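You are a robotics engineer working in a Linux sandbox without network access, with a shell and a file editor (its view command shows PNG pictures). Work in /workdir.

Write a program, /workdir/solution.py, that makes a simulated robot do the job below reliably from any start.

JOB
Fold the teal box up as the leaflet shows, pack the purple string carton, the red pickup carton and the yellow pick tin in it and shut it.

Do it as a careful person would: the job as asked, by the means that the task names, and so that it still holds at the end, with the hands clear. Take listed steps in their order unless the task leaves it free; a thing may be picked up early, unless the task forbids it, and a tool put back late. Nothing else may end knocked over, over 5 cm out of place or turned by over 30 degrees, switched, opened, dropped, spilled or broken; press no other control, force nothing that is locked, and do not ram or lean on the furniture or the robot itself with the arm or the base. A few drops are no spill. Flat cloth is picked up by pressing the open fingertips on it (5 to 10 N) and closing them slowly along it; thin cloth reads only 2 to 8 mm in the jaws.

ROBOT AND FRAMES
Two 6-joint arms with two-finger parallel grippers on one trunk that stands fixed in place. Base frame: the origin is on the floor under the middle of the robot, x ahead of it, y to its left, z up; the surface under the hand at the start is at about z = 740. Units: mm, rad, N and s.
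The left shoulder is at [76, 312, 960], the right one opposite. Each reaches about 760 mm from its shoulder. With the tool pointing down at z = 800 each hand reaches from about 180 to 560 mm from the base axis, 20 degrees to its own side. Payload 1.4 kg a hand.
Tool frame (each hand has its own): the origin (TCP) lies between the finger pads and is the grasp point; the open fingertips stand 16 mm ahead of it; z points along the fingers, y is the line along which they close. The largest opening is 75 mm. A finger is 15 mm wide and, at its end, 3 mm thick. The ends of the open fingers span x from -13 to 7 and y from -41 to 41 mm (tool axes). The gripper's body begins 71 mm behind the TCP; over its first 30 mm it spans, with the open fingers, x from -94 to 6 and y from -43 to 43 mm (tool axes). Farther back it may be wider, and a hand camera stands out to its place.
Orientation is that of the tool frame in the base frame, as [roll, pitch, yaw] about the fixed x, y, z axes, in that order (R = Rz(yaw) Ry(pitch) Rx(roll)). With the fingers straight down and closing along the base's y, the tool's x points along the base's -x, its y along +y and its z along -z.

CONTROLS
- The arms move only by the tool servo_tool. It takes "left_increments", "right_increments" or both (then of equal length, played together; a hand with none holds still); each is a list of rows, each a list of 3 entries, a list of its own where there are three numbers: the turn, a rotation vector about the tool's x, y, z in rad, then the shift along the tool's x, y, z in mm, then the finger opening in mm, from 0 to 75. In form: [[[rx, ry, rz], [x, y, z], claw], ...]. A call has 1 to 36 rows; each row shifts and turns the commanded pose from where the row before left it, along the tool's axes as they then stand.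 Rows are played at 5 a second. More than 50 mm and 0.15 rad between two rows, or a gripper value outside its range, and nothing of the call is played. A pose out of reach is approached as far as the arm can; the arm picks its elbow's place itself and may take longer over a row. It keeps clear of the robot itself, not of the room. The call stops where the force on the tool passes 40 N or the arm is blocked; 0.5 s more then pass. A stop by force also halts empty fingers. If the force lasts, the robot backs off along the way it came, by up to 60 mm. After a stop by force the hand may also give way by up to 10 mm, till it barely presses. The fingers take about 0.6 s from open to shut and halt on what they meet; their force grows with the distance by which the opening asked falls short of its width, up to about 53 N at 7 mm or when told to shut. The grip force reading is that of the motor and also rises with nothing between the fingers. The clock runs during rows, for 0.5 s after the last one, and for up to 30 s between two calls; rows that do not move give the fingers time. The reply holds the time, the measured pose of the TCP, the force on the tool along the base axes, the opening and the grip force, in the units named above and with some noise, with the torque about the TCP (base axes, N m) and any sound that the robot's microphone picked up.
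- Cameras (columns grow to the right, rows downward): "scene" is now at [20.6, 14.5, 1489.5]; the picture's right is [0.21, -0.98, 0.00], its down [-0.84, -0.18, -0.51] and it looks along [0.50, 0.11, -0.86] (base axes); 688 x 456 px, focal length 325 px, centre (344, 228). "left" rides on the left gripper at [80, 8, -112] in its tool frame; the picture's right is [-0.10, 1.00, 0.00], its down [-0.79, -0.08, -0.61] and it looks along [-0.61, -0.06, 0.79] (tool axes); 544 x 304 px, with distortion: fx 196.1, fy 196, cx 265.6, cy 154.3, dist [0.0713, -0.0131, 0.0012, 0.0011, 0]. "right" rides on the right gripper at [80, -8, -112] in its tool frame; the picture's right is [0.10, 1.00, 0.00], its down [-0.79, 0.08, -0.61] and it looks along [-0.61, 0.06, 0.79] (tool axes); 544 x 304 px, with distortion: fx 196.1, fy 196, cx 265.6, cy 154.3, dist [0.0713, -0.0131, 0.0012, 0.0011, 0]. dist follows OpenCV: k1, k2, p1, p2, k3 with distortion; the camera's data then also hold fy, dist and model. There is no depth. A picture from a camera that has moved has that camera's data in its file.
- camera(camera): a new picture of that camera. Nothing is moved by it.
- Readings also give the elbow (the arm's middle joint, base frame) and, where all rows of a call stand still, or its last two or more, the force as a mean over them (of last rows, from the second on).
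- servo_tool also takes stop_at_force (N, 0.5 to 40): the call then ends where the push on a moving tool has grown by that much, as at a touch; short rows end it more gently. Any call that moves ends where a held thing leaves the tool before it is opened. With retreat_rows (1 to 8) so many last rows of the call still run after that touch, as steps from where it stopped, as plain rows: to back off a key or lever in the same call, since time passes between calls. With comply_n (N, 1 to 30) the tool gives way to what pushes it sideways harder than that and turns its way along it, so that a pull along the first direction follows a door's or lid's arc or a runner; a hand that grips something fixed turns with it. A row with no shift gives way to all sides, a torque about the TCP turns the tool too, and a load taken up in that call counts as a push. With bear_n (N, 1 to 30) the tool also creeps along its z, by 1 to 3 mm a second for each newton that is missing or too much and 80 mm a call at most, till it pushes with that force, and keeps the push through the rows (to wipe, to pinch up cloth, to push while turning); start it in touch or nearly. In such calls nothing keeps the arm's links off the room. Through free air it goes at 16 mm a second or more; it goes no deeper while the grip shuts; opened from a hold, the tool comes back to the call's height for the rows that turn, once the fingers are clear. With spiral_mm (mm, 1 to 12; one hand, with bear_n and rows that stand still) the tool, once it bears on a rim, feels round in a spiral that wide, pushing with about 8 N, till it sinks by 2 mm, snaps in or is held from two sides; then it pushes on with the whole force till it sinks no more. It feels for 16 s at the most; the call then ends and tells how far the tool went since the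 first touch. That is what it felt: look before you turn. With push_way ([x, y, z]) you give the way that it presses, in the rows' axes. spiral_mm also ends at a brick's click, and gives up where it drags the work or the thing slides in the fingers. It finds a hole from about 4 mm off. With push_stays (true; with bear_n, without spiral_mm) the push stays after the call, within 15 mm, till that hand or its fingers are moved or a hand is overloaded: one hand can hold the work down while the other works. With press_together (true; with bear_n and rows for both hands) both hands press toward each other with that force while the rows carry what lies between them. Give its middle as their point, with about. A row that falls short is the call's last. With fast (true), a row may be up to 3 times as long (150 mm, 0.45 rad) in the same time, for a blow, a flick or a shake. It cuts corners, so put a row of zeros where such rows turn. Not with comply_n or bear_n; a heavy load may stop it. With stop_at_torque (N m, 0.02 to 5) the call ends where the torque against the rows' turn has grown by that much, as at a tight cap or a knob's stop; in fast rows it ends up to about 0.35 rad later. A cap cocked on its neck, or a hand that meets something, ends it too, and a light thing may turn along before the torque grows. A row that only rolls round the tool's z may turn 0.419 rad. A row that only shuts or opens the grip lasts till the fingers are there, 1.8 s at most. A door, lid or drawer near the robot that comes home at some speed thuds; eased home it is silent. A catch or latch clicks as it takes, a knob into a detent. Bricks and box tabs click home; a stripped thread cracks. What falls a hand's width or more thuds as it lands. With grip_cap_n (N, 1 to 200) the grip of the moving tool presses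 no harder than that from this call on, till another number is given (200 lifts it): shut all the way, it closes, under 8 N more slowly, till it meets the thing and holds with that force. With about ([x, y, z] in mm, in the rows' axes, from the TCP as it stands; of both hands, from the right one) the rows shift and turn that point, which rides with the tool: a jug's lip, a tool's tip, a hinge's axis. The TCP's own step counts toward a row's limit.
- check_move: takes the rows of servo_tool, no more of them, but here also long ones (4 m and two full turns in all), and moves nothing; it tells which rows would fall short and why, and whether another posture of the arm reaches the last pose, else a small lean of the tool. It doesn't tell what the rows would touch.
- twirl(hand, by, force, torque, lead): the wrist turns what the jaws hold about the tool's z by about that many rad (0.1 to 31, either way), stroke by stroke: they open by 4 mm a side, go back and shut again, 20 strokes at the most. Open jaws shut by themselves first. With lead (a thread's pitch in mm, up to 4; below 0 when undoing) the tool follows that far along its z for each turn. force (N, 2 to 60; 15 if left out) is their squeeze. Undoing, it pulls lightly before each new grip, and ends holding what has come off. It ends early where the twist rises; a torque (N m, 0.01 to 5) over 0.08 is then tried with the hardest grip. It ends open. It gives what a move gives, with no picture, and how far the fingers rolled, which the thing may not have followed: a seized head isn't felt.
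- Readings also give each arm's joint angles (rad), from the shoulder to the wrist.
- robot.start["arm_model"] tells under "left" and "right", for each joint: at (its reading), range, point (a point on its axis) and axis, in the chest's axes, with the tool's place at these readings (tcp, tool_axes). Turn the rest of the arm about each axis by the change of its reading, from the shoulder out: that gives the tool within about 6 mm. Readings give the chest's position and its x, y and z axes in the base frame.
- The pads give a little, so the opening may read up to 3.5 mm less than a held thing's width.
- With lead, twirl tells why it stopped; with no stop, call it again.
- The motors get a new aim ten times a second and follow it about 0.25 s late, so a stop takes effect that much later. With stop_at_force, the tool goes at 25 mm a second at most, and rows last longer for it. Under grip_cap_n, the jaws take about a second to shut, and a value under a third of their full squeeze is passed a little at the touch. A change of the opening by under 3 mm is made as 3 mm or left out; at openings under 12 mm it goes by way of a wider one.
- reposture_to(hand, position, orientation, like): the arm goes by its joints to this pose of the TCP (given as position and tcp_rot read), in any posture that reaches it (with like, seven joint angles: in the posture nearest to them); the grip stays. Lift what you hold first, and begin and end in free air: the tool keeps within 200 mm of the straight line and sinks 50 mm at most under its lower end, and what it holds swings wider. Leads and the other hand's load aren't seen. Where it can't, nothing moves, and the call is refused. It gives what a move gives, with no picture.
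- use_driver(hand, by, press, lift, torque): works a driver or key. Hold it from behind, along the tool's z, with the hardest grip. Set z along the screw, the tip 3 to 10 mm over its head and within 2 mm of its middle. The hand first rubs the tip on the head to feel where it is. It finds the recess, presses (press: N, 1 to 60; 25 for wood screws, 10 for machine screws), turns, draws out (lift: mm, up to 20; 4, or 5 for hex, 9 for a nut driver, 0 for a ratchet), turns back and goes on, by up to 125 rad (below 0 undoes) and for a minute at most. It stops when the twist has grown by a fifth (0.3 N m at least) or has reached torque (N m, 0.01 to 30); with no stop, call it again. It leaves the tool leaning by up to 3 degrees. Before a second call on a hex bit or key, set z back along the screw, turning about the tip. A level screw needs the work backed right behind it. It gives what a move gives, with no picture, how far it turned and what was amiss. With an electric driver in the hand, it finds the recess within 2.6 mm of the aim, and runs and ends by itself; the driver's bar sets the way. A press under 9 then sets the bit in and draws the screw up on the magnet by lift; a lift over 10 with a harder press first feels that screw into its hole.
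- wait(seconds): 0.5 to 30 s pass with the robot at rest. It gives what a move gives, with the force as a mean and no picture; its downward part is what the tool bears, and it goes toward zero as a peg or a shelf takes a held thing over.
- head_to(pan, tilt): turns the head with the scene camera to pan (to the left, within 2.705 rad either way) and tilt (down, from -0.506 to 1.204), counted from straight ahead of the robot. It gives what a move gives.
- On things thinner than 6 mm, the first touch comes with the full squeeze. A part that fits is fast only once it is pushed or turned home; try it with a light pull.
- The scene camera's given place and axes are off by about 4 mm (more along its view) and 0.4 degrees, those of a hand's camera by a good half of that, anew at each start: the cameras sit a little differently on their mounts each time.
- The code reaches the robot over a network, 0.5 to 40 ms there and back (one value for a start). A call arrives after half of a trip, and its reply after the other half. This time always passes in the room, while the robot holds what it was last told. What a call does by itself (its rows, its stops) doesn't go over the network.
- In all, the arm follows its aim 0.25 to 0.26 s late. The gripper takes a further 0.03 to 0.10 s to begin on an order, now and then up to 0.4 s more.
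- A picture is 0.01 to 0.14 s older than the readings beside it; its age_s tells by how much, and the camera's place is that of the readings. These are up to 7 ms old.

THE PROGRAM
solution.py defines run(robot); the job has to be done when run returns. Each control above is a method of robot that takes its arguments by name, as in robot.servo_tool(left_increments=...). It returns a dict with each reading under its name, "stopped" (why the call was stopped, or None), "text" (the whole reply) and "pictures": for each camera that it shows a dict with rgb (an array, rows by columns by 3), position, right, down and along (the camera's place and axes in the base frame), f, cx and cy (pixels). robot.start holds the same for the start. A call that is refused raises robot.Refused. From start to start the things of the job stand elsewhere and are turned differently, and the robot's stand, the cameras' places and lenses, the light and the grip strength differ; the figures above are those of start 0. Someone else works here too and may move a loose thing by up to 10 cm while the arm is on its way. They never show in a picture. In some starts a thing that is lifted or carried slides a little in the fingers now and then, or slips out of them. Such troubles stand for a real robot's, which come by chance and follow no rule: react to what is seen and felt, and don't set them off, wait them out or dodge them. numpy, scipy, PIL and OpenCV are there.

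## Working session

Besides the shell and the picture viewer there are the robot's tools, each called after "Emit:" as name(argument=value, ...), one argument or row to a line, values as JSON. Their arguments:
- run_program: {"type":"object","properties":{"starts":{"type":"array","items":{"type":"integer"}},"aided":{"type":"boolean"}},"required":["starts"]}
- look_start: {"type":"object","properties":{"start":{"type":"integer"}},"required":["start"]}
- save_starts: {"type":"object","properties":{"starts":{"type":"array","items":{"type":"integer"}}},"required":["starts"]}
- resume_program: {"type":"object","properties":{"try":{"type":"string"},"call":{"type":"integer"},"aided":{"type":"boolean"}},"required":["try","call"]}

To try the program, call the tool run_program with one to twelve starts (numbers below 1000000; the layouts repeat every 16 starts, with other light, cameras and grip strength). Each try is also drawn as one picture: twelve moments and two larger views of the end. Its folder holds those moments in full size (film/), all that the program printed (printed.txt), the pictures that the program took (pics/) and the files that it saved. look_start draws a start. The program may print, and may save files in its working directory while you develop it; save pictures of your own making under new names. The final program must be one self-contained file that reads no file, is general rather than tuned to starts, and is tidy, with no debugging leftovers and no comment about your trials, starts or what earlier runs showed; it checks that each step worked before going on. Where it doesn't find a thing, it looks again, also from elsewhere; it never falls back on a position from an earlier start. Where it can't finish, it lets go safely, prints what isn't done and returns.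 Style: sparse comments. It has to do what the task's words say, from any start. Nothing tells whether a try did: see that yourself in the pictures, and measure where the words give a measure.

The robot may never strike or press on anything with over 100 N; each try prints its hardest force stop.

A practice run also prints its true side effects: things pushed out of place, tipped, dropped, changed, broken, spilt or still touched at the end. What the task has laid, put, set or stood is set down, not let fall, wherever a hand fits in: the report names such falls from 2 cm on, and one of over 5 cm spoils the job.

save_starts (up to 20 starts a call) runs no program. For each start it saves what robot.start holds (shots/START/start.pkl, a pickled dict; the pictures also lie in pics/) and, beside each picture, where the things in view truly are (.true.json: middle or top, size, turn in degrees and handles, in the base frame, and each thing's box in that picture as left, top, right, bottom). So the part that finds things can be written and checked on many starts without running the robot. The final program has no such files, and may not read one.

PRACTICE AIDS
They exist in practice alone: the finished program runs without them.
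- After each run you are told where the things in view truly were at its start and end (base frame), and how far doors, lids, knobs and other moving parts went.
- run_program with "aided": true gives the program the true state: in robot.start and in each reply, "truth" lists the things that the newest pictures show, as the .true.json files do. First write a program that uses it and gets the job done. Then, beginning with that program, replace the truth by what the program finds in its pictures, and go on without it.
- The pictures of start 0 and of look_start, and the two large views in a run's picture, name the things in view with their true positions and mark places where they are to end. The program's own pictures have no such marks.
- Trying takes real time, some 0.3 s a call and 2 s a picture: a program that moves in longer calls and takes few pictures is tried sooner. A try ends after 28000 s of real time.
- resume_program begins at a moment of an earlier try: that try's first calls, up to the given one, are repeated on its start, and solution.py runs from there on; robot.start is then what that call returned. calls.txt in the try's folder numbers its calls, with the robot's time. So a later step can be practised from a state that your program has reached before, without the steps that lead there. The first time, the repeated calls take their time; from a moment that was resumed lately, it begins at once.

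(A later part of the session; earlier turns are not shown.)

```bash
cd /workdir
f(){ sed 's/T\[\[/T[/; s/  */ /g; s/fs=[0-9]* ns=[0-9]* ffe=[0-9]* nfe=[0-9]* fbe=[0-9]* nbe=[0-9]*//' | cut -c1-170; }
echo 48; awk '/STEP 5/,/STEP 6/' runs/083_start48/log.txt | f | tail -12; awk '/STEP 13/,0' runs/083_start48/log.txt | f | sed -n 9,34p; echo 082_48;  awk '/STEP 5/,/STEP 6/' runs/082_start48/log.txt | f | tail -6; echo; for d in runs/08[023]_*; do echo -n "${d##*/}: "; awk '/STEP 5/,/STEP 6/' $d/log.txt | grep "take_hold l" | tail -1 | sed 's/err.*w/w/; s/.*take_hold l//' | tr '\n' ' '; awk '/STEP 14/,/STEP 15/' $d/log.txt | grep -E "(arrange|fold_front_wall) l" | head -3 | sed 's/err.*w/w/; s/.* l \[/[/' | tr '\n' ' '; echo; done | sed 's/  */ /g'
```

```text
48
 choose take_hold worth 0.18 room 0.20
 201 begin r [-144.8 -30.3 16.9] err [ 0.3 -0.4 2. ] F [ 1.5 1.1 -0.1] w 0.0
 201 begin l [-10.5 203.6 133.5] err [-0.5 2.4 -0.6] F [-2.6 0.3 0.4] w 75.0
 204 take_hold r [-145.2 -30.4 2.5] err [2. 0.6 9. ] F [ 0.1 -0.1 7.1] w 0.0
 206 take_hold r [-145.5 -30.6 1.2] err [ 1.7 0.4 10.7] F [-1.4 -0.4 9. ] w 0.0
 207 take_hold r [-145.1 -30.7 -1.5] err [3. 0.4 9.5] F [1.3 0.3 6.5] w 0.0
 212 take_hold l [ -9.9 152.5 27.9] err [0.1 3.3 1.6] F [-3.2 1.8 0.7] w 75.0
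 214 take_hold r [-144. -30.4 14.9] err [ 1.2 -0.4 -0.1] F [ 3.6 4. -3.5] w 0.0
 215 take_hold r [-145.7 -31.8 43.7] err [-0.5 -1.8 -1.3] F [-0.5 1.1 -3.8] w 0.0
 218 take_hold l [ -8.4 147.9 15.1] err [ 1.5 -4.6 12.7] F [-1.9 0.9 3.7] w 7.8
 look #28 223s trust 0.85 [ 414.8 -161.1 -1.3] roll -0 | T[ 425. -163. 741.] -1 tilt 0] wt=12 iw=14
STEP 6 raise the near side | call 98 clock 223.1 real 290
 look #52 479s trust 0.63 [ 388.9 -224.6 -1. ] roll -0 nbe=85 | T[ 398. -228. 742.] -1 tilt 0]  wt=2 iw=3
STEP 14 fold the front wall | call 185 clock 479.2 real 948
 spot [ 392. -230. 0.] -> None 0.3s
 482 arrange l [ -9. 198.9 3.4] err [ 6.5 -12.4 11.8] F [ 1.5 -1.3 1.1] w 6.5
 choose arrange worth 0.16 room 0.20
 486 begin r [ 25. -43.3 13.1] err [ 2.9 -3.3 3.1] F [ 0. -0.3 1.4] w 0.0
 488 fold_front_wall r [ 20.3 -45.4 3.3] err [14.9 4. 26.3] F [-1.3 -0.9 10.9] w 0.0
 491 fold_front_wall l [ 2. 165.1 8.5] err [ 3.7 36.9 -10.4] F [-2.5 16. 7.5] w 17.0
 492 fold_front_wall l [ 1.1 166.1 0.9] err [ 3.4 28.6 -4.7] F [-0.6 13.7 6.2] w 0.0
 SETBACK Setback('the left hand has missed the card') ['fold_front_wall', 'check_grip', 'require'] T[ 402. -260. 741.] -2 tilt 0] 
 RECOVER
 494 let_go r [ 23.3 -68.9 7.3] err [0.2 0.1 2.9] F [-7.9 1. 2.1] w 22.3
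 495 let_go r [ 24.6 -80.2 112. ] err [ 1.3 1.3 -1.5] F [-2.9 1.5 -2.1] w 22.3
 498 let_go l [ -1.7 137.7 13.8] err [ 0.6 -0.9 2.1] F [ 1.3 0.7 -0.8] w 22.0
 500 let_go l [ -0.2 207.8 83.9] err [ 1.9 -0.1 -2.1] F [ 5.5 -3.5 -2.2] w 22.0
 look #54 504s trust 0.72 [ 393.4 -265. -2.3] roll -0 | T[ 402. -267. 741.] -2 tilt 0] 
 506 let_go l [-169.8 785.2 245.3] err [-0.8 0.2 -1.2] F [-0.2 -1.7 -0.7] w 22.0
 507 let_go l [-193.2 758.8 346.3] err [ 0.5 0. -2.2] F [-3.1 -3.7 -7.8] w 22.0
 look #55 507s trust 0.78 [ 393.4 -265.7 -2.3] roll -0 | T[ 402. -267. 741.] -2 tilt 0] 
 512 begin r [ 24.9 -41.9 14.9] err [ 2.9 -1.8 4.9] F [ 0.6 -0.8 2.2] w 0.0
 514 take_hold_again r [ 19.9 -43.4 3.7] err [14.3 4.1 26.8] F [ 6.8 -1.3 9.5] w 0.0
 521 begin l [ -9.4 171.3 21.8] err [0.6 2.9 2.3] F [-1.9 1.6 1.7] w 40.0
 523 take_hold_again l [-10.8 175.8 11.7] err [-0.7 2.8 -2.5] F [-1.1 -0.2 -0.7] w 0.0
 524 take_hold_again r [ 21.6 -41.2 97.8] err [-0.2 -1.2 -2.2] F [ 0.5 0. -0.7] w 0.0
 SETBACK Setback('the left hand has missed the card') ['fold_front_wall', 'hold_blank', 'take_hold_again', 'check_grip', 'require'] T[ 402. -267. 742.] -2 tilt 0] 
 RECOVER
082_48
 214 take_hold l [ -9.2 151.7 27. ] err [0.8 2.5 0.8] F [-2.7 1.7 0.9] w 75.0
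 217 take_hold r [-147.6 -30.9 12. ] err [-2.5 -0.8 -3. ] F [-0.5 -0.9 -1.6] w 0.0
 218 take_hold r [-148.2 -31.3 43.3] err [-3.1 -1.2 -1.7] F [ 0.1 0.8 -3.6] w 0.0
 221 take_hold l [ -7.6 145.1 18.1] err [ 2.2 -7.2 15.4] F [-1.7 0.7 4.5] w 5.3
 look #27 225s trust 0.86 [ 414.5 -167.5 -1.2] roll -0 | 
STEP 6 raise the near side | call 96 clock 225.4 real 484

080_start0: [ -8.5 146.7 17.5] w 6.6 [ -9.9 167. 21.2] w 2.1 [ -1.9 138.1 9.9] w 17.4 [ -2.1 138.3 12.2] w 3.0 
080_start12: [ -8.1 141.5 23.7] w 2.6 [ -8.4 174.1 24.7] w 2.6 [ -1.5 138.6 11. ] w 17.2 [ -1.7 139. 13.1] w 3.0 
080_start13: [-10. 147. 16.3] w 7.4 [-11.4 181.8 15.3] w 7.8 [ -1.9 135.4 10.6] w 16.8 [ -1.6 135.4 14.4] w 3.1 
080_start15: [ -6.8 145.2 18.1] w 7.2 [ -9.8 180.8 18. ] w 7.2 [ -0.4 135.3 14. ] w 17.2 [ -0.8 136.6 14.9] w 3.0 
080_start2: [ -6.4 145.9 15.9] w 8.0 [ -9.1 168.1 17.8] w 2.2 [ -1.2 138.6 8.8] w 17.0 [ -1.4 139.7 10. ] w 3.0 
080_start25: [ -8.5 142.8 20.6] w 2.2 [ -9.4 168.3 20.4] w 2.2 [ -1.7 138.7 10.2] w 16.9 [ -1.5 139.7 11.1] w 2.9 
080_start27: [ -7.3 140.1 24.5] w 4.0 [-10. 158.6 32. ] w 2.0 [-12. 179.5 32.2] w 2.0 [ -0.5 140.4 12. ] w 17.0 
080_start3: [ -5.8 138.2 23.3] w 2.2 [ -7.7 170.5 22.2] w 2.2 [ 0.3 139.1 10.6] w 17.1 [ -0.2 140.3 11.6] w 3.1 
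080_start4: [ -7.7 144.9 20.4] w 6.6 [ 22.1 174.8 28.1] w 2.1 [ -0.6 138.8 11.8] w 17.5 [ -0.3 140. 11.4] w 2.4 
080_start5: [ -7.3 143.3 19.2] w 3.7 [ 32.6 186.9 16.8] w 3.2 [ 0.1 140. 9. ] w 17.4 [ 0.6 141.4 9.3] w 2.8 
080_start6: [ -9.5 137.3 26.6] w 2.5 [-47.1 168.1 31.6] w 2.0 [ -4.2 138.7 10.3] w 17.6 [ -4.4 140.2 10.6] w 2.9 
080_start8: [ -8.2 142.2 23.4] w 2.4 [-11.4 170.9 23.7] w 2.4 [ -2.7 139.5 12.3] w 17.6 [ -3.3 140.5 13.3] w 2.6 
082_start48: [ -7.6 145.1 18.1] w 5.3 [ -8.1 179.9 30.5] w 2.2 [ 0.5 138.7 9.6] w 17.4 [ 0.2 138.7 13. ] w 3.0 
082_start49: [ -7.8 145.2 18.6] w 5.5 [-10.4 170. 23.3] w 2.2 [ -1. 139.3 11. ] w 17.4 [ -1.1 139.5 13.6] w 3.1 
082_start51: [ -8.9 143.7 17. ] w 6.7 [-10.7 168.8 18.5] w 2.2 [ -2.3 139.9 10.3] w 17.0 [ -2.7 139.8 13.6] w 3.3 
082_start52: [ -8.9 147.2 16.6] w 8.1 [ 15.6 178.7 19.7] w 2.2 [ -1.1 140.3 9.9] w 17.6 [ -0.8 140.5 11. ] w 2.7 
082_start54: [ -5.5 143.2 19.7] w 4.8 [ -8. 169.6 21.8] w 2.0 [ 0.1 138.8 11.9] w 17.3 [ -0.1 139. 15.8] w 3.4 
082_start55: [ -7.8 145.8 14.7] w 7.5 [ -6.3 167. 19.3] w 2.1 [ -1.3 139.2 10.5] w 17.4 [ -1.3 139.6 11.9] w 2.7 
082_start56: [ -8. 145.4 19.1] w 6.6 [ -8.1 168.9 23. ] w 2.0 [ -0.5 138.7 12. ] w 17.2 [ -0.8 139.5 13.6] w 3.0 
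082_start58: [ -7.5 145.3 18. ] w 7.0 [ -8.3 170.4 23. ] w 2.2 [ -1.4 138.4 10.9] w 17.3 [ -1.4 139.6 12.7] w 2.9 
082_start60: [ -8.4 145.6 18.6] w 4.8 [ -9.8 169.2 21.2] w 2.2 [ -2.5 139.4 10.5] w 17.0 [ -2.5 140.1 12.4] w 3.0 
082_start61: [ -9. 146.4 14.5] w 6.5 [ -8.3 167.4 18.5] w 2.2 [ -2.2 138.8 8.6] w 16.6 [ -2.6 139.9 8.6] w 2.9 
082_start62: [ -8.3 142.2 21.7] w 2.8 [-10.1 170.2 21.9] w 2.8 [ -2.5 139.5 11.2] w 16.8 [ -2.5 141.4 9.4] w 2.8 
082_start63: [ -8. 146.5 17.4] w 8.0 [ -9. 169.9 23.8] w 2.2 [ -1.1 138.7 12.8] w 17.6 [ -1.1 139.7 12.5] w 3.2 
083_start3: [ -7. 141. 20.5] w 2.5 [ -9.3 168.7 19.8] w 2.5 [ -0.8 139.3 10.8] w 17.1 [ -1.2 139.4 13.1] w 3.1 
083_start33: [ -8.3 147.3 16. ] w 8.1 [-10.5 171.6 25.6] w 2.3 [ -1.1 139.8 10.3] w 17.5 [ -1.5 140. 12. ] w 2.8 
083_start39: [ -9.5 145.9 15.4] w 6.4 [ -7.9 167.7 19.6] w 2.0 [ -2.7 138.3 9.9] w 17.6 [ -2.4 138.8 11.1] w 2.8 
083_start4: [ -8.2 144.9 19.1] w 5.9 [ 18.6 185.3 24.8] w 2.1 [ -6.5 181.4 24.9] w 2.1 [ -1. 137.7 10.8] w 17.5 
083_start45: [ -6.8 142.1 21.4] w 2.6 [ -8.3 170.8 21.9] w 2.6 [ -1. 138.9 9.8] w 16.9 [ -1.3 139.5 11.2] w 2.9 
083_start48: [ -8.4 147.9 15.1] w 7.8 [ -9. 198.9 3.4] w 6.5 [ 2. 165.1 8.5] w 17.0 [ 1.1 166.1 0.9] w 0.0 
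083_start49: [ -8.1 146.2 16.8] w 7.3 [-11.8 179.6 17.8] w 7.3 [ -1.5 136.7 13.2] w 16.9 [ -1.9 138.2 13. ] w 2.9 
083_start52: [ -7.7 146.5 18.3] w 8.2 [ 19.6 180.4 22.8] w 2.2 [ -1. 139.5 10.7] w 16.9 [ -0.8 140. 12.4] w 2.9 
083_start54: [ -5.8 143. 18.4] w 7.5 [-36.1 172.6 31.1] w 2.0 [ -0.1 140.1 12. ] w 17.0 [ -0.2 140.3 13.3] w 3.4 
083_start8: [ -8.3 146.7 18. ] w 7.9 [ -7.4 169.4 22.7] w 2.2 [ -2. 139.1 11.6] w 17.6 [ -1.8 140.2 12.1] w 2.6 
```

```bash
cd /workdir; f(){ sed 's/T\[\[/T[/; s/  */ /g; s/fs=[0-9]* ns=[0-9]* ffe=[0-9]* nfe=[0-9]* fbe=[0-9]* nbe=[0-9]*//' | cut -c1-150; }
awk '/STEP 6/,/STEP 14/' runs/083_start48/log.txt | grep -E " l \[|STEP|look #" | sed 's/look #.*|.*\]/   /; s/| call.*//' | f | awk '/wt=|iw=/{match($0,/wt=.*|iw=.*/); printf " <%s>", substr($0,RSTART,RLENGTH); next} {printf "\n%s",$0}' | sed 's/err \[[^]]*\]//' ; echo; echo 49; awk '/STEP 6/,/STEP 14/' runs/083_start49/log.txt | grep -E " l \[|look #" | sed 's/look #.*|.*\]/   /' | f | awk '/wt=|iw=/{match($0,/wt=.*|iw=.*/); printf " <%s>", substr($0,RSTART,RLENGTH); next} {printf "\n%s",$0}' | sed 's/err \[[^]]*\]//' | head -16
```

```text
STEP 6 raise the near side 
 228 raise_side l [ 12.1 182.6 69.1]  F [-2.8 1.2 0.1] w 6.5 <wt=12 iw=12> <wt=12 iw=12 bw=3>
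 241 raise_side l [-11.6 180.4 -20.3]  F [ 4.8 -0.8 1.4] w 7.1 <wt=14 iw=14>
STEP 7 set the near side upright 
 257 arrange l [-38. 194.1 20.4]  F [-0.7 0.7 4.5] w 7.4 <wt=13 iw=14>
 261 arrange l [-17. 184.3 20.8]  F [0.9 1.3 4.1] w 7.6 <wt=12 iw=14> <wt=12 iw=14>
STEP 8 raise the far side 
 302 raise_side l [-52.2 179.9 54.7]  F [1.1 0.4 1.6] w 7.4 <wt=9 iw=10> <wt=8 iw=10>
 316 raise_side l [-15.2 189.4 -29. ]  F [-2.1 0.4 5. ] w 7.4 <wt=11 iw=12>
STEP 9 set the far side upright 
 334 arrange l [ 41.9 166.5 13.6]  F [2.1 0.1 4.2] w 7.7 <wt=10 iw=12>
 338 arrange l [ -9.1 184.8 11.9]  F [-4.8 0.4 4.2] w 7.7 <wt=9 iw=10> <wt=7 iw=9>
STEP 10 fold the near front ear in 
 378 arrange l [-29.1 148.2 9. ]  F [0.7 0.2 3.4] w 7.8 <wt=6 iw=8> <wt=5 iw=7>
STEP 11 fold the far front ear in 
 405 arrange l [ -8.3 197. 4. ]  F [ 0.9 -0.8 3. ] w 6.2 <wt=3 iw=4>
STEP 12 fold the far back ear in 
 431 arrange l [-10.9 200.3 3.4]  F [-0. 0.5 1.5] w 7.4 <wt=2 iw=3>
STEP 13 fold the near back ear in 
 457 arrange l [-10.2 199.2 3.6]  F [-1.7 -0.6 0.8] w 7.0 <wt=2 iw=3>
STEP 14 fold the front wall 
49

 151 raise_side l [ 10.1 179.6 69.6]  F [-2.5 -0.2 -0.1] w 5.9 <wt=12 iw=18> <wt=12 iw=18 bw=4>
 164 raise_side l [-10. 175.1 -16.6]  F [4.6 0.1 0.5] w 6.4 <wt=13 iw=20>
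 182 arrange l [-53.3 219.8 22.3]  F [ 2.1 -1.4 3.9] w 6.6 <wt=12 iw=23>
 186 arrange l [ -7.8 185.6 21.8]  F [-2.5 -0.7 3.4] w 6.6 <wt=12 iw=24> <wt=11 iw=26>
 224 raise_side l [-46.3 176. 52.4]  F [1.3 1. 1.4] w 6.2 <wt=9 iw=24> <wt=9 iw=23>
 238 raise_side l [ 1.1 181.9 -16.5]  F [-2. -0.3 3.3] w 6.2 <wt=10 iw=25>
 247 arrange l [-11.8 181. 20.9]  F [ 2.8 -1.8 3.4] w 6.6 <wt=10 iw=25>
 283 arrange l [ 5.2 69. 19.7]  F [0.6 1.4 6.1] w 6.8 <wt=9 iw=26>
 287 arrange l [ -9.1 178. 19.3]  F [0.6 0.4 5.8] w 6.8 <wt=9 iw=26> <wt=8 iw=25>
 314 arrange l [-10.1 182.2 11.7]  F [ 1. -0.5 3.8] w 6.4 <wt=3 iw=18>
 339 arrange l [-11.2 181.2 17.3]  F [-0.4 1.2 5.1] w 7.3 <wt=7 iw=24>
 365 arrange l [-11.1 181.2 17.9]  F [-2.9 2. 5. ] w 7.3 <wt=8 iw=24>
```

```bash
cd /workdir; for d in runs/08[0123]_*; do echo -n "${d##*/}: "; awk '/STEP 5/,/STEP 14/' $d/log.txt | grep -E " l \[" | grep -v "w 75" | sed 's/.* \([a-z_]*\) l \[ *[-0-9.]* *\([-0-9.]*\) *\([-0-9.]*\) *\].* w \(.*\)/\4/' | tr '\n' ' '; echo -n " | "; awk '/STEP 5/,/STEP 14/' $d/log.txt | grep -o "iw=[0-9]*" | sed -n '1p;2p;4p;$p' | tr '\n' ' '; echo; done | awk '$2>5' | cut -c1-140; grep -n "finger_force" runs/083_start48/calls.txt | head -2; sed -n 90,97p runs/083_start48/calls.txt | cut -c1-250
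```

```text
080_start0: 6.6 2.1 2.1 2.1 2.1 2.1 2.1 2.1 2.1 2.1 2.1  | iw=20 iw=23 iw=28 iw=34 
080_start12: 74.9 74.9 2.6 2.6 2.6 2.6 2.3 2.6 2.6 2.6 2.6 2.6 2.6  | iw=30 iw=30 iw=34 iw=39 
080_start13: 74.5 74.5 7.4 6.2 6.6 7.0 7.0 6.2 6.2 7.0 7.0 7.0 6.6 7.8 7.4  | iw=18 iw=17 iw=21 iw=21 
080_start15: 7.2 6.0 6.2 6.4 6.4 6.4 6.2 6.6 6.8 6.8 6.4 7.2 7.2  | iw=16 iw=16 iw=21 iw=22 
080_start2: 74.9 74.9 8.0 7.5 2.2 2.2 2.2 2.2 2.2 2.2 2.2 2.2 2.2  | iw=18 iw=17 iw=29 iw=39 
080_start27: 74.8 74.8 4.0 2.0 2.0 2.0 1.8 2.0 2.0 2.0 2.0 2.0 2.0 2.0  | iw=29 iw=30 iw=36 iw=39 
080_start4: 74.5 74.5 6.6 5.9 6.3 6.6 6.6 5.9 6.3 7.0 7.0 7.0 2.1 2.1 2.1 2.1  | iw=18 iw=17 iw=21 iw=38 
081_start33: 74.5 74.5 7.8 2.3 2.1 2.3 2.1 2.1 2.3 2.3 2.1 2.3 2.3  | iw=17 iw=23 iw=29 iw=35 
081_start36: 74.8 74.8 4.8 2.0 2.0 2.0 2.0 2.0 2.0 2.0 2.0 2.0 2.0 2.0 2.0  | iw=23 iw=25 iw=30 iw=36 
081_start37: 74.7 74.7 7.4 6.8 6.8 7.1 7.1 6.8 7.1 7.4 7.4 7.4 2.2 2.2 2.2 2.2  | iw=18 iw=17 iw=20 iw=38 
081_start39: 74.4 74.4 3.2 2.8 2.8 2.8 2.8 2.8 2.8 2.8 2.8 3.2 2.8  | iw=28 iw=27 iw=30 iw=33 
081_start40: 8.2 7.4 2.2 2.2 2.2 2.2 2.2 2.2 2.2 2.2 2.2  | iw=15 iw=14 iw=30 iw=36 
081_start41: 74.6 74.6 8.2 6.6 6.5 7.5 6.8 6.8 7.3 7.0 6.5 6.8 7.3 7.3 7.5 7.1 7.0 7.8 7.8  | iw=17 iw=17 iw=16 iw=25 
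081_start42: 74.5 74.5 7.6 6.2 6.8 7.0 7.3 6.8 7.0 7.3 7.6 7.6 7.3 7.8 7.8  | iw=14 iw=13 iw=14 iw=14 
081_start45: 74.9 74.9 5.5 4.9 4.9 5.2 2.1 2.1 2.1 2.1 2.1 2.1 2.1 2.1  | iw=24 iw=24 iw=27 iw=40 
082_start48: 5.3 2.2 2.0 2.0 2.0 2.0 2.0 2.0 2.0 2.0 2.2 2.2  | 
082_start49: 74.8 74.8 5.5 4.8 4.8 5.3 5.3 4.6 4.8 2.2 2.2 2.2 2.2 2.2  | 
082_start51: 74.7 74.7 6.7 6.3 2.2 2.2 2.2 2.2 2.2 2.2 2.2 2.2 2.2 2.2  | 
082_start52: 8.1 2.2 2.2 2.2 2.2 2.2 2.2 2.2 2.2 2.2 2.2 2.2  | 
082_start55: 7.5 2.1 2.1 2.1 2.1 2.1 2.1 2.1 2.1 2.1 2.1  | 
082_start56: 74.8 74.8 6.6 2.0 2.0 2.0 2.0 2.0 2.0 2.0 2.0 2.0 2.0  | 
082_start58: 74.9 74.9 7.0 2.2 2.2 2.2 2.2 2.2 2.2 2.2 2.2 2.2 2.2  | 
082_start61: 74.9 74.9 6.5 5.8 6.1 2.2 2.2 2.2 2.2 2.2 2.2 2.2 2.2 2.2  | 
082_start63: 8.0 2.2 2.2 2.2 2.2 2.2 2.2 2.2 2.2 2.2 2.2  | 
083_start33: 74.5 74.5 8.1 7.1 2.3 2.3 2.3 2.3 2.3 2.3 2.3 2.3 2.3  | iw=16 iw=15 iw=31 iw=40 
083_start39: 74.4 74.4 6.4 5.6 2.0 2.0 2.0 2.0 2.0 2.0 2.0 2.0 2.0  | iw=22 iw=22 iw=34 iw=40 
083_start4: 74.5 74.5 5.9 5.6 5.6 5.9 2.1 2.1 2.1 2.1 2.1 2.1 2.1 2.1 2.1  | iw=21 iw=20 iw=24 iw=40 
083_start45: 74.9 74.9 2.6 2.6 2.6 2.6 2.6 2.6 2.6 2.6 2.6 2.6 2.6  | iw=31 iw=30 iw=34 iw=38 
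083_start48: 7.8 6.5 7.1 7.4 7.6 7.4 7.4 7.7 7.7 7.8 6.2 7.4 7.0  | iw=14 iw=12 iw=14 iw=3 
083_start49: 74.8 74.8 7.3 5.9 6.4 6.6 6.6 6.2 6.2 6.6 6.8 6.8 6.4 7.3 7.3  | iw=18 iw=18 iw=20 iw=24 
083_start52: 8.2 2.2 2.2 2.2 2.2 2.2 2.2 2.2 2.2 2.2 2.2  | iw=16 iw=24 iw=28 iw=34 
083_start54: 7.5 6.5 6.8 7.1 7.1 6.5 6.5 7.1 7.1 7.1 2.0 2.0 2.0 2.0 2.0  | iw=16 iw=16 iw=19 iw=38 
083_start8: 7.9 2.2 2.2 2.2 2.2 2.2 2.2 2.2 2.2 2.2 2.2  | iw=18 iw=23 iw=33 iw=40 
90 205.7 s camera
91 207.1 s servo_tool
92 207.1 s camera
93 211.7 s servo_tool
94 214.3 s servo_tool
95 215.2 s servo_tool
96 218.5 s servo_tool
97 223.1 s servo_tool
```

```bash
cd /workdir; ls; ls runs | tail -12; wc -l src/*.py; diff -r /tmp/src_082 src
```

```text
dev
lg.sh
log.txt
mk.sh
mock.sh
pics
runs
shots
solution.py
src
start0
082_start62
082_start63
083_start3
083_start33
083_start39
083_start4
083_start45
083_start48
083_start49
083_start52
083_start54
083_start8
   242 src/a.py
   306 src/b.py
   200 src/c.py
   217 src/d.py
  1016 src/e.py
  1981 total
diff -r /tmp/src_082/e.py src/e.py
40,42c40,42
< def on_lid(box, up=0, opening=56):
<     """One fingertip on the shut lid and one on the front wall, which keeps the lid from sinking in."""
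<     return tip(box.point(10, 33, 58 + up), from_front(box, 88), opening, -1)
---
> def on_lid(box, up=0, opening=56, sink=0):
>     """One fingertip on the shut lid and one on the front wall, which keeps the lid from sinking in farther."""
>     return tip(box.point(10, 33, 58 + up - sink), from_front(box, 88 + sink, 21 + 1.5 * sink), opening, -1)
581c581
<                     {left: [left.pushing(pose, V(0, 0, -force)) for force in (0, 4, 8, 12, 16 + 2 * self.setbacks_here)]}]
---
>                     {left: [left.pushing(pose, V(0, 0, -force)) for force in (0, 4, 8, 12, 16, 21 + self.setbacks_here)]}]
915c915
<         require(self.box.angles['back wall'] + self.box.angles['lid'] > 175, 'the lid stands ajar')
---
>         require(self.box.angles['back wall'] + self.box.angles['lid'] > 176, 'the lid stands ajar')
944,945c944,945
<         left, home = self.left, on_lid(self.box)
<         self.bear({left: [left.pushing(home, V(0, 0, -force)) for force in (3, 7 + 2 * self.setbacks_here)]}, rest=5, step=5)
---
>         left, home = self.left, on_lid(self.box, sink=4.5)
>         self.bear({left: [left.pushing(home, V(0, 0, -force)) for force in (3, 8 + 2 * self.setbacks_here)]}, rest=5, step=5)
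```

```bash
cd /workdir; cat src/e.py | sed -n 1,420p
```

```text
# ---------------------------------------------------------------- poses at the box

def on_panel(box, panel, x, y, way, hand, opening=0, aside=0):
    """Fingertips at a point of a panel, in its plane, pointing the given way; hand tells on which side the camera is."""
    Q = box.frame(panel)[1] @ Rz(way) @ np.array([[0, 0, 1], [hand, 0, 0], [0, hand, 0]])
    return tip(box.point(x, y, CARD / 2 + aside, panel), Q, opening)


def on_side(box, side, angle, r, lean, opening=0, aside=0):
    s = 1 if side == 'far side' else -1
    return on_panel(box.but({side: angle}), side, s * (101.5 + r), -20, 90 + s * (90 - lean), s, opening, aside)


def on_wall(box, x, z, opening=0, up=0):
    """Astride the folded front wall, from above; the left hand's place is at x < 0, where it has to lean more."""
    return altered(tip(box.point(x, 88.2, z), box.B @ Ry(-32 if x < 0 else -21) @ DOWN, opening), up)


def from_front(box, elevation, lean=21):
    """The left hand's turn for jaws that close across the front wall; the steeper it is, the more it leans sideways."""
    return box.B @ Rx(elevation - 90) @ Ry(-np.interp(elevation, (45, 88), (0, lean))) @ DOWN


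def poke(box, panel, x, y, azimuth, elevation, off=1, opening=0):
    """Shut fingertips at the outer face of a panel."""
    Q = Rz(azimuth - 90) @ Rx(90 - elevation) @ DOWN if azimuth > 0 else Rz(azimuth + 90) @ Rx(elevation - 90) @ DOWN
    return tip(box.point(x, y, -off, panel), box.B @ Q, opening)


def cradle(box, lid, flap, back=26, r=22, slack=0):
    """One fingertip on the lid and the other on the flap, so far from the crease between them."""
    bent = box.but({'back wall': 90, 'lid': lid, 'flap': flap})
    on_lid, on_flap = bent.point(10, back - 317, -slack, 'lid'), bent.point(10, -317 - r, -slack, 'flap')
    _, y, z = (on_lid - on_flap) @ box.B
    return tip(on_flap, from_front(box, min(88, np.degrees(np.arctan2(-y, z)))), np.hypot(y, z), 1)


def on_lid(box, up=0, opening=56, sink=0):
    """One fingertip on the shut lid and one on the front wall, which keeps the lid from sinking in farther."""
    return tip(box.point(10, 33, 58 + up - sink), from_front(box, 88 + sink, 21 + 1.5 * sink), opening, -1)


def backstop(box):
    return poke(box.but({'back wall': 90}), 'back wall', 10, -128, 75, 40)


def rolled(box, angle, x):
    return box.turned(box.point(x, 0, 0), rot(box.B[:, 1] * np.radians(angle)))


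def roll_of(box):
    return -np.degrees(np.arcsin(box.B[2, 0]))


# The flat blank turns about the centre of its friction as it slides.
CENTRE, GYRATION = (0, -73), 180
# Place and direction of pushes at its edge, and of a drag on that centre.
NUDGES = ([(s * x, y, -s, 0) for s in (1, -1) for x, y in ((153, 112), (155, -70), (142, -270))]
          + [(x, y, 0, -np.sign(y)) for x, y in ((126, 147.7), (-126, 147.7), (0, 203), (132, -147.7), (-132, -147.7))]
          + [(*CENTRE, 1, 0)])


def twist(nudge):
    x, y, u, v = nudge
    return V(u, v, np.degrees((x - CENTRE[0]) * v - (y - CENTRE[1]) * u) / GYRATION ** 2)


def nudged(box, nudge, length, n=5):
    u, v, turn = twist(nudge) * length / n
    way = [box]
    for _ in range(n):
        box = box.turned(box.point(*CENTRE), Rz(turn))
        box = box.but(o=box.o + box.B @ Rz(-turn / 2) @ V(u, v, 0))
        way.append(box)
    return way[1:]


def require(condition, otherwise):
    if not condition:
        raise Setback(otherwise)


class Job(Rig):
    def __init__(self, robot):
        super().__init__(robot)
        self.holding, self.skew, self.way_back = None, 0, None
        self.setbacks = self.setbacks_here = 0

    # ------------------------------------------------------------ getting ready

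    def survey(self):
        for arm in self.arms:
            self.park(arm)
        for pan in (-0.1, -0.5, 0.3):
            self.take(self.robot.head_to(pan=pan, tilt=1.05))
            view = self.view('scene')
            box = find_box(view, Box(np.zeros(3), np.eye(3)), range(-60, 61, 4))
            if trust([view], box) > 0.6:
                break
        else:
            raise Setback('the flat box is not to be seen')
        seen = fit([view], box.level(), spread_of(6, 6, 0.5, 1, 0))[0]
        self.box = seen.level()
        c, C = camera_pose(view.picture)
        view.pose = corrected(view.pose, seen, self.box)
        self.scene_error = C.T @ (view.pose[0] - c), C.T @ view.pose[1]
        self.near, self.leaflet = find_table(view, self.box)
        self.end = self.box.cloud()[:, 1].min()
        self.find_items(view)

    def calibrate(self, arm, count):
        """Learn the arm's errors from what its camera sees of the flat blank in varied postures."""
        box, known, rng = self.box, arm.sights, np.random.default_rng(self.setbacks + len(arm.sights))
        picture, rim, tried = self.robot.start['pictures'][arm.name], box.rim()[0][RIM_CUT], 0
        for _ in range(3000):
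            p = box.point(*rng.uniform((-100, -200, 80), (80, 140, 170)))
            pose = p, Rz(arm.azimuth(p)) @ Ry(rng.uniform(-40, 15)) @ Rx(rng.uniform(-30, 30)) @ Rz(rng.uniform(-100, 100)) @ DOWN, 0
            u = project(picture, (p + pose[1] @ arm.mount[0], pose[1] @ arm.mount[1]), rim)
            if ((u > 0) & (u < (544, 170))).all(1).mean() < 0.38 or self.room([{arm: [pose]}]) < ROOMY:
                continue
            self.travel(arm, pose, rest=3)
            view, tried = self.view(arm.name), tried + 1
            seen = sight(view, box)
            if seen:
                arm.learn(arm.sights + [(arm.posture_of(view.picture), *seen)])
            if len(arm.sights) == len(known) + count or tried == count + 4:
                break
        enough, sights, arm.sights = len(arm.sights) >= len(known) + count - 1, arm.sights, known
        self.park(arm)
        self.look()
        require(enough and np.linalg.norm((self.box.place - box.place) * (1, 1, 3)) < 4, 'the blank was not seen lying still')
        arm.sights = sights

    def lay_out(self):
        """Push the blank by its edges till its near side juts over the table's edge."""
        right, x = self.right, self.near + 124

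        def hold_room(box):
            return self.room(self.choose(self.hold_options(box))[1])

        def worth(y):
            box = self.box.placed(x, y, 0)
            room = min(self.box_room([box]), self.box_room([box.placed(x, y - 30, 0)]), hold_room(box))
            return min(room, 0.12) - 0.0008 * abs(y - self.box.o[1])
        for _ in range(12):
            goal = self.box.placed(x, max(self.box.o[1] + np.arange(-90, 91, 15), key=worth), 0)
            off = self.box.place - goal.place
            near = (abs(off + (3, 0, 0)) < (10, 16, 4.5)).all()
            if (abs(off) < (4, 8, 2)).all() or near and hold_room(self.box) > min(0.06, hold_room(goal) - 0.03):
                return
            way, (reach, press, push, end) = self.plan_nudge(goal)
            self.begin(reach)
            self.go(press, step=6)
            self.go(push, step=12)
            for _ in range(2):
                lag = (tip_of(end[right][0]) - tip_of(right.pose)) * (1, 1, 0)
                self.go({right: [(right.goal[0] + 0.9 * lag, *right.goal[1:])]})
            self.box = way[-1]
            self.go({right: [altered(right.pose, up=4), altered(right.pose, up=50)]}, rest=0)
            self.park(right)
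            self.look()
        raise Setback('the blank does not go where it is pushed')

    def plan_nudge(self, goal):
        """Split the blank's way to the goal into pushes, and plan the longest that the hand can make."""
        box, weights = self.box, V(1 / 3, 1 / 8, 1 / 1.5)
        turn = goal.place[2] - box.place[2]
        wanted = V(*((goal.point(*CENTRE) - box.point(*CENTRE)) @ box.B @ Rz(turn / 2))[:2], turn)
        for floor in (0.04, -0.03):
            nudges = list(NUDGES)
            while nudges:
                lengths = nnls(np.array([(*(twist(nudge) * weights), 0.015) for nudge in nudges]).T, V(*(wanted * weights), 0))[0]
                nudge, length = nudges.pop(lengths.argmax()), min(lengths.max(), 60)
                way = nudged(box, nudge, length)
                worth, plan = self.choose(self.nudge_options(nudge, way), floor=floor)
                gaps = np.array([(self.leaflet_gap(cloud), self.item_gap(cloud)) for cloud in (b.cloud() for b in [box] + way)])
                if plan and length > 3 and (gaps[1:] > np.minimum(0, gaps[0] - 2)).all():
                    return way, plan
        raise Setback('the blank cannot be pushed')

    def nudge_options(self, nudge, way):
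        right, (x, y, u, v) = self.right, nudge
        reach = [box.point(x - off * u, y - off * v)[0] - self.near for box, off in ((self.box, 14), (way[-1], 0))]
        if min(reach) < 8 and max(reach) > -10:
            return
        drag = (x, y) == CENTRE
        force = V(0, 0, -11 if drag else -2.5)
        for spin in ((90, -90) if u else (0,)):
            for lean in ((0, 15, 30, 40) if u <= 0 else (0, -15)):
                def pose(box, off=3, z=0):
                    Q = box.B @ Ry(-lean) @ Rz(spin) @ DOWN
                    p = box.point(x, y, z + CARD) if drag else box.point(x - off * u, y - off * v, z)
                    return tip(p - 7 * Q[:, 0] * bool(lean and v), Q)
                yield 0.001 * abs(lean - 10), [
                    {right: [pose(self.box, 12, 70), pose(self.box, 12, 12)]},
                    {right: [right.pushing(pose(self.box, 12), force)]},
                    {right: [right.pushing(pose(box), force) for box in [self.box] + way]}, {right: [pose(way[-1])]}]

    # ------------------------------------------------------------ holding and moving the box

    def hold_options(self, box):
        left, right = self.arms

        def under(y, z, opening=OPEN):
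            return tip(box.point(-10, y, z), box.B @ Rx(-40) @ DOWN, opening, 1)
        for yaw in (20, 50, 90, 105):
            for lean in ((0, 8) if yaw < 90 else (0, 10, 18, 26)):
                press = [tip(box.point(-145, -30, z), box.B @ Ry(lean) @ Rz(yaw) @ DOWN) for z in (45, 15, -3.5)]
                press[2] = right.pushing(press[2], V(0, 0, -3))
                yield 0.0005 * yaw + 0.002 * lean, [
                    {right: press[:2], left: [under(230, 110)]}, {right: press[2:]},
                    {left: [under(235, 50), under(212, 18), under(178, 2)]}, {right: press[1::-1]},
                    {left: [under(178 - 25 * t, 2, OPEN * (1 - t)) for t in shares(10)]}]

    def take_hold(self):
        """Tip the blank over the table's edge, so that the left hand gets a finger under the inner wall, and pinch that."""
        left, right = self.arms
        self.lay_out()
        reach, press, enter, release, pinch = self.choose(self.hold_options(self.box))[1]
        flat = self.box
        self.begin(reach)
        self.go(press, rest=2, step=2)
        for _ in range(4):
            self.box = max((flat.turned(V(self.near, 0, TABLE), Ry(-a)) for a in range(0, 36, 2)), key=partial(merit, [self.view('scene')]))
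            if roll_of(self.box) < -15:
                break
            self.go({right: [altered(right.goal, up=-3)]}, rest=2, step=2)
        tipped, self.box = roll_of(self.box) < -13, flat
        require(tipped, 'the blank does not tip')
        self.go(enter, rest=2, step=8)
        self.go({right: release[right][:1]}, rest=0, step=3)
        self.go(release, rest=0)
        self.go(pinch, rest=4)
        self.box = flat.placed(*flat.point(0, -28)[:2], flat.place[2]).but({'wall top': 11, 'inner wall': 30})
        self.park(right)
        self.check_grip(left)
        self.holding, self.skew = 'inner wall', 0
        self.look()

    def take_hold_again(self):
        """Pin the base, and pinch the inner wall where it stands bent up from the table."""
        left, right = self.arms
        self.expect({'inner wall': (0, 18, 40)})
        self.look()
        box = self.box
        pin = self.pin(box)
        self.begin({right: pin[:2]}, rest=0)
        self.go({right: pin[2:]}, step=8)
        self.begin({left: [tip(box.point(-10, y, z), box.B @ Rx(-55) @ DOWN, 40, 1) for y, z in ((235, 60), (215, 3), (180, 3))]}, step=10)
        self.go({left: [tip(box.point(-10, 173, 14), box.B @ Rx(-40) @ DOWN)]}, rest=4, step=4)
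        self.go({right: pin[1::-1]}, rest=0)
        self.box = box.but({'wall top': 11, 'inner wall': 30})
        self.park(right)
        self.check_grip(left)
        self.holding, self.skew = 'inner wall', 0
        self.look()

    def look_aloft(self):
        """Measure the lifted blank, and how far it has twisted in the left hand's jaws."""
        self.look(lifted=True)
        self.skew = np.degrees(np.arcsin(self.box.B[:, 2] @ self.left.pose[1][:, 0]))

    def pin(self, box, y=-40):
        poses = [tip(box.point(22, y, z), box.B @ Rx(15) @ DOWN) for z in (100, 10, CARD)]
        return poses[:2] + [self.right.pushing(poses[2], V(0, 0, -14))]

    def check_grip(self, arm, layers=1):
        require(0.9 < arm.width < 11 if layers == 1 else 6 < arm.width < 12.5, f'the {arm.name} hand has missed the card')

    def hold_blank(self, elevation=50):
        """The left hand's pose on the inner wall for any pose of the box, to carry it or to pin it."""
        if self.holding != 'inner wall' or self.left.width < 0.9:
            self.let_go(self.left)
            self.take_hold_again()
        x, y, z = (tip_of(self.left.pose) - self.box.o) @ self.box.B
        across = self.box.B.T @ self.left.pose[1][:, 0]
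        Q = Rz(np.degrees(np.arctan2(-across[1], -across[0]))) @ Ry(self.skew) @ Rx(elevation - 90) @ DOWN
        return lambda box, press=0: self.left.pushing(tip(box.point(x, y, np.clip(z, 16, 30)), box.B @ Q), V(0, 0, -press))

    def hold_wall(self, arm, x, z):
        """Take the box by its front wall; return the hand's pose for any pose of the box."""
        if arm is self.right or self.holding != ('front wall', x, z) or arm.width < 6:
            if arm is self.left and self.holding:
                self.let_go(arm)
            self.begin({arm: [on_wall(self.box, x, 78, 34), on_wall(self.box, x, z, 34)]})
            self.go({arm: [on_wall(self.box, x, z)]}, rest=3)
            self.check_grip(arm, 2)
            if arm is self.left:
                self.holding = 'front wall', x, z
        return lambda box, press=0: on_wall(box, x, z, up=-press)

    def let_go(self, arm):
        if arm is self.left:
            self.holding = None
        pose = altered(arm.pose, up=1, opening=OPEN if 'front wall' in self.doubts else min(OPEN, arm.width + 22))
        self.go({arm: [pose]}, rest=2, grip_cap_n=200)
        ways = [[{arm: [altered(pose, up, back)]}] for up, back in ((25, 85), (15, 60), (45, 45), (80, 0), (0, 55), (20, 15))]
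        self.go(self.choose((0.03 * k, way) for k, way in enumerate(ways))[1][0], rest=0)

    def box_room(self, way):
        """The leeway of a box that slides this way: from the items, the leaflet, the trunk and the table's edges."""
        end = way[-1].cloud()
        clear = min((self.item_gap(box.cloud()) - 4) / 100 / t for box, t in zip(way, shares(len(way))))
        return min(ROOMY, clear, self.leaflet_gap(end) / 100, trunk_gap(end) / 100,
                   (end[:, 0].mean() - self.near + 5) / 300, (way[-1].point(0, -150)[1] - self.end) / 300)

    def spot(self, home, options, arm, carry):
        """The place near home where the next step has the most room, or None if the box may stay."""
        def cost(place):
            return abs(place - home) @ (0.0008, 0.0005, 0.003)

        def worth(place, price, best):
            way, floor = self.box.slid(place), best + price
            room = self.box_room(way) if ROOMY > floor else floor
            if room > floor:
                room = min(room, self.room([{arm: [carry(box) for box in way[2:]]}], floor=floor))
            if room > floor:
                room = min(room, self.choose(options(way[-1]), {arm: carry(way[-1])} if arm is self.left else (), floor)[0])
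            return room - price if room > floor else -9.0
        here = self.box.place
        best, choice = worth(here, cost(here) - 0.04, -9.0), None
        for steps in (product(range(-80, 81, 20), range(-150, 61, 30), range(-30, 31, 10)), product((-10, 0, 10), (-15, 0, 15), (-5, 0, 5))):
            for place in sorted(np.array(list(steps)) + (home if choice is None else choice), key=cost):
                value = worth(place, cost(place), best)
                if value > best:
                    best, choice = value, place
        return choice

    def arrange(self, home, options, carry, arm=None):
        """Slide the box to a good place for the next step, pin it there, and plan that step."""
        arm = arm or self.left
        place = self.spot(V(*home), options, arm, carry)
        if place is not None:
            if arm is self.left:
                self.park(self.right)
            for lead in (0, 1):
                way = [self.box] + self.box.slid(place + lead * (place - self.box.place))
                self.go({arm: [carry(box) for box in way] + [carry(way[-1]), carry(way[-1], 6)]}, rest=2, step=14)
                self.box = self.box.placed(*place)
                self.look()
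                if np.linalg.norm((place - self.box.place) * (1, 1, 2)) < 7:
                    break
        elif self.holding:
            self.go({arm: [carry(self.box, 6)]})
        return self.choose(options(self.box), {arm: arm.pose} if arm is self.left else ())[1]

    def bend(self, plan, seconds, angles):
        """Pinch a panel with the right hand, hold it bent beyond its angle till the crease has set, and let it back."""
        reach, pinch, fold, leave = plan
        self.begin(reach)
        self.expect({crease: (low, self.box.angles[crease], high) for crease, (low, _, high) in angles.items()})
        self.go(pinch, rest=3)
        self.check_grip(self.right)
        self.expect(angles)
        self.go(fold, rest=2)
        self.wait(seconds)
        self.check_grip(self.right)
        self.go(leave, rest=2)
        self.look('right', faith=12)

    # ------------------------------------------------------------ sides and ears

    def side_options(self, side, carry, flat):
        """Roll the blank about its other edge or the table's, so that the right hand can get round this side."""
        far = side == 'far side'
        for roll in ((-38, -44) if far else (15, 20)):
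            box = rolled(flat, roll, max(self.near - flat.o[0], -142) if far else 150)
            for cost, plan in self.pinch_options(side, carry, box):
                yield cost + 0.005 * (abs(roll) - (38 if far else 15)), [{self.left: [carry(box, 1)]}] + plan

    def pinch_options(self, side, carry, box):
        s, right = 1 if side == 'far side' else -1, self.right
        edge = box.point(155 * s, 0, panel=side)
        for bend in ((28, 34, 40) if s > 0 else (34, 40, 46)):
            below = 53.5 * sin(bend - box.angles[side]) + 12
            wide = min(OPEN, below + 22)
            for lean in (25, 35, 15):
                def pose(t):
                    return on_side(box, side, bend, 17, lean, wide * t, (wide / 2 - below) * t)

                def above(back, steeper):
                    p, Q, opening = altered(pose(1), back=back)
                    turn = rot(box.B[:, 1] * np.radians(-s * steeper))
                    return edge + turn @ (p - edge), turn @ Q, opening
                yield 0.006 * (bend - (28 if s > 0 else 34)) + 0.002 * abs(lean - 27), [
                    {right: [above(65, 20), above(40, 15), above(20, 6), pose(1)]}, {right: [pose(1 - t) for t in shares(5)]},
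                    self.lowering(side, carry, box.but({side: bend}), 20, lean),
                    *self.first_fold(side, self.lowered(side, box), 20, lean)]

    def lowered(self, side, box):
        return box.placed(max(box.o[0] + (25 if side == 'far side' else -15), self.near + 25), *box.place[1:])

    def lowering(self, side, carry, box, r, lean):
        flat = self.lowered(side, box)
        way = [box.but((), *blend((box.o, box.B, 0), (flat.o, flat.B, 0), t)[:2]) for t in shares(6)]
        angles = box.angles[side] + (90 - box.angles[side]) * shares(6)
        return {self.left: [carry(b, 2) for b in way], self.right: [on_side(b, side, a, r, lean) for b, a in zip(way, angles)]}

    def first_fold(self, side, box, r, lean):
        return [{self.right: [altered(on_side(box, side, a, r, lean), up=-6) for a in (95, 105, 115, 126)]},
                {self.right: [on_side(box, side, a, r, lean) for a in (115, 100, 85)] + [on_side(box, side, 80, d, lean, 60) for d in (r, 90)]}]

    def raise_side(self, side):
        left, right = self.arms
        if self.box.angles[side] > 52:
            return
        carry = self.hold_blank()
        home = V(365 if side == 'far side' else 425, -165, 0)
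        place = self.spot(home, partial(self.side_options, side, carry), left, carry)
        way = [self.box] + self.box.slid(self.box.place if place is None else place)
        roll = self.choose(self.side_options(side, carry, way[-1]))[1][0][left][0]
        self.park(right)
        self.go({left: [carry(box) for box in way] + [roll]}, rest=2, step=12)
        held = carry(way[-1], 1)
        self.box = way[-1].but(o=roll[0] + roll[1] @ held[1].T @ (way[-1].o - held[0]), B=roll[1] @ held[1].T @ way[-1].B)
        self.look_aloft()
        reach, pinch = self.choose(self.pinch_options(side, self.hold_blank(), self.box), {left: left.pose})[1][:2]
        self.begin(reach)
```

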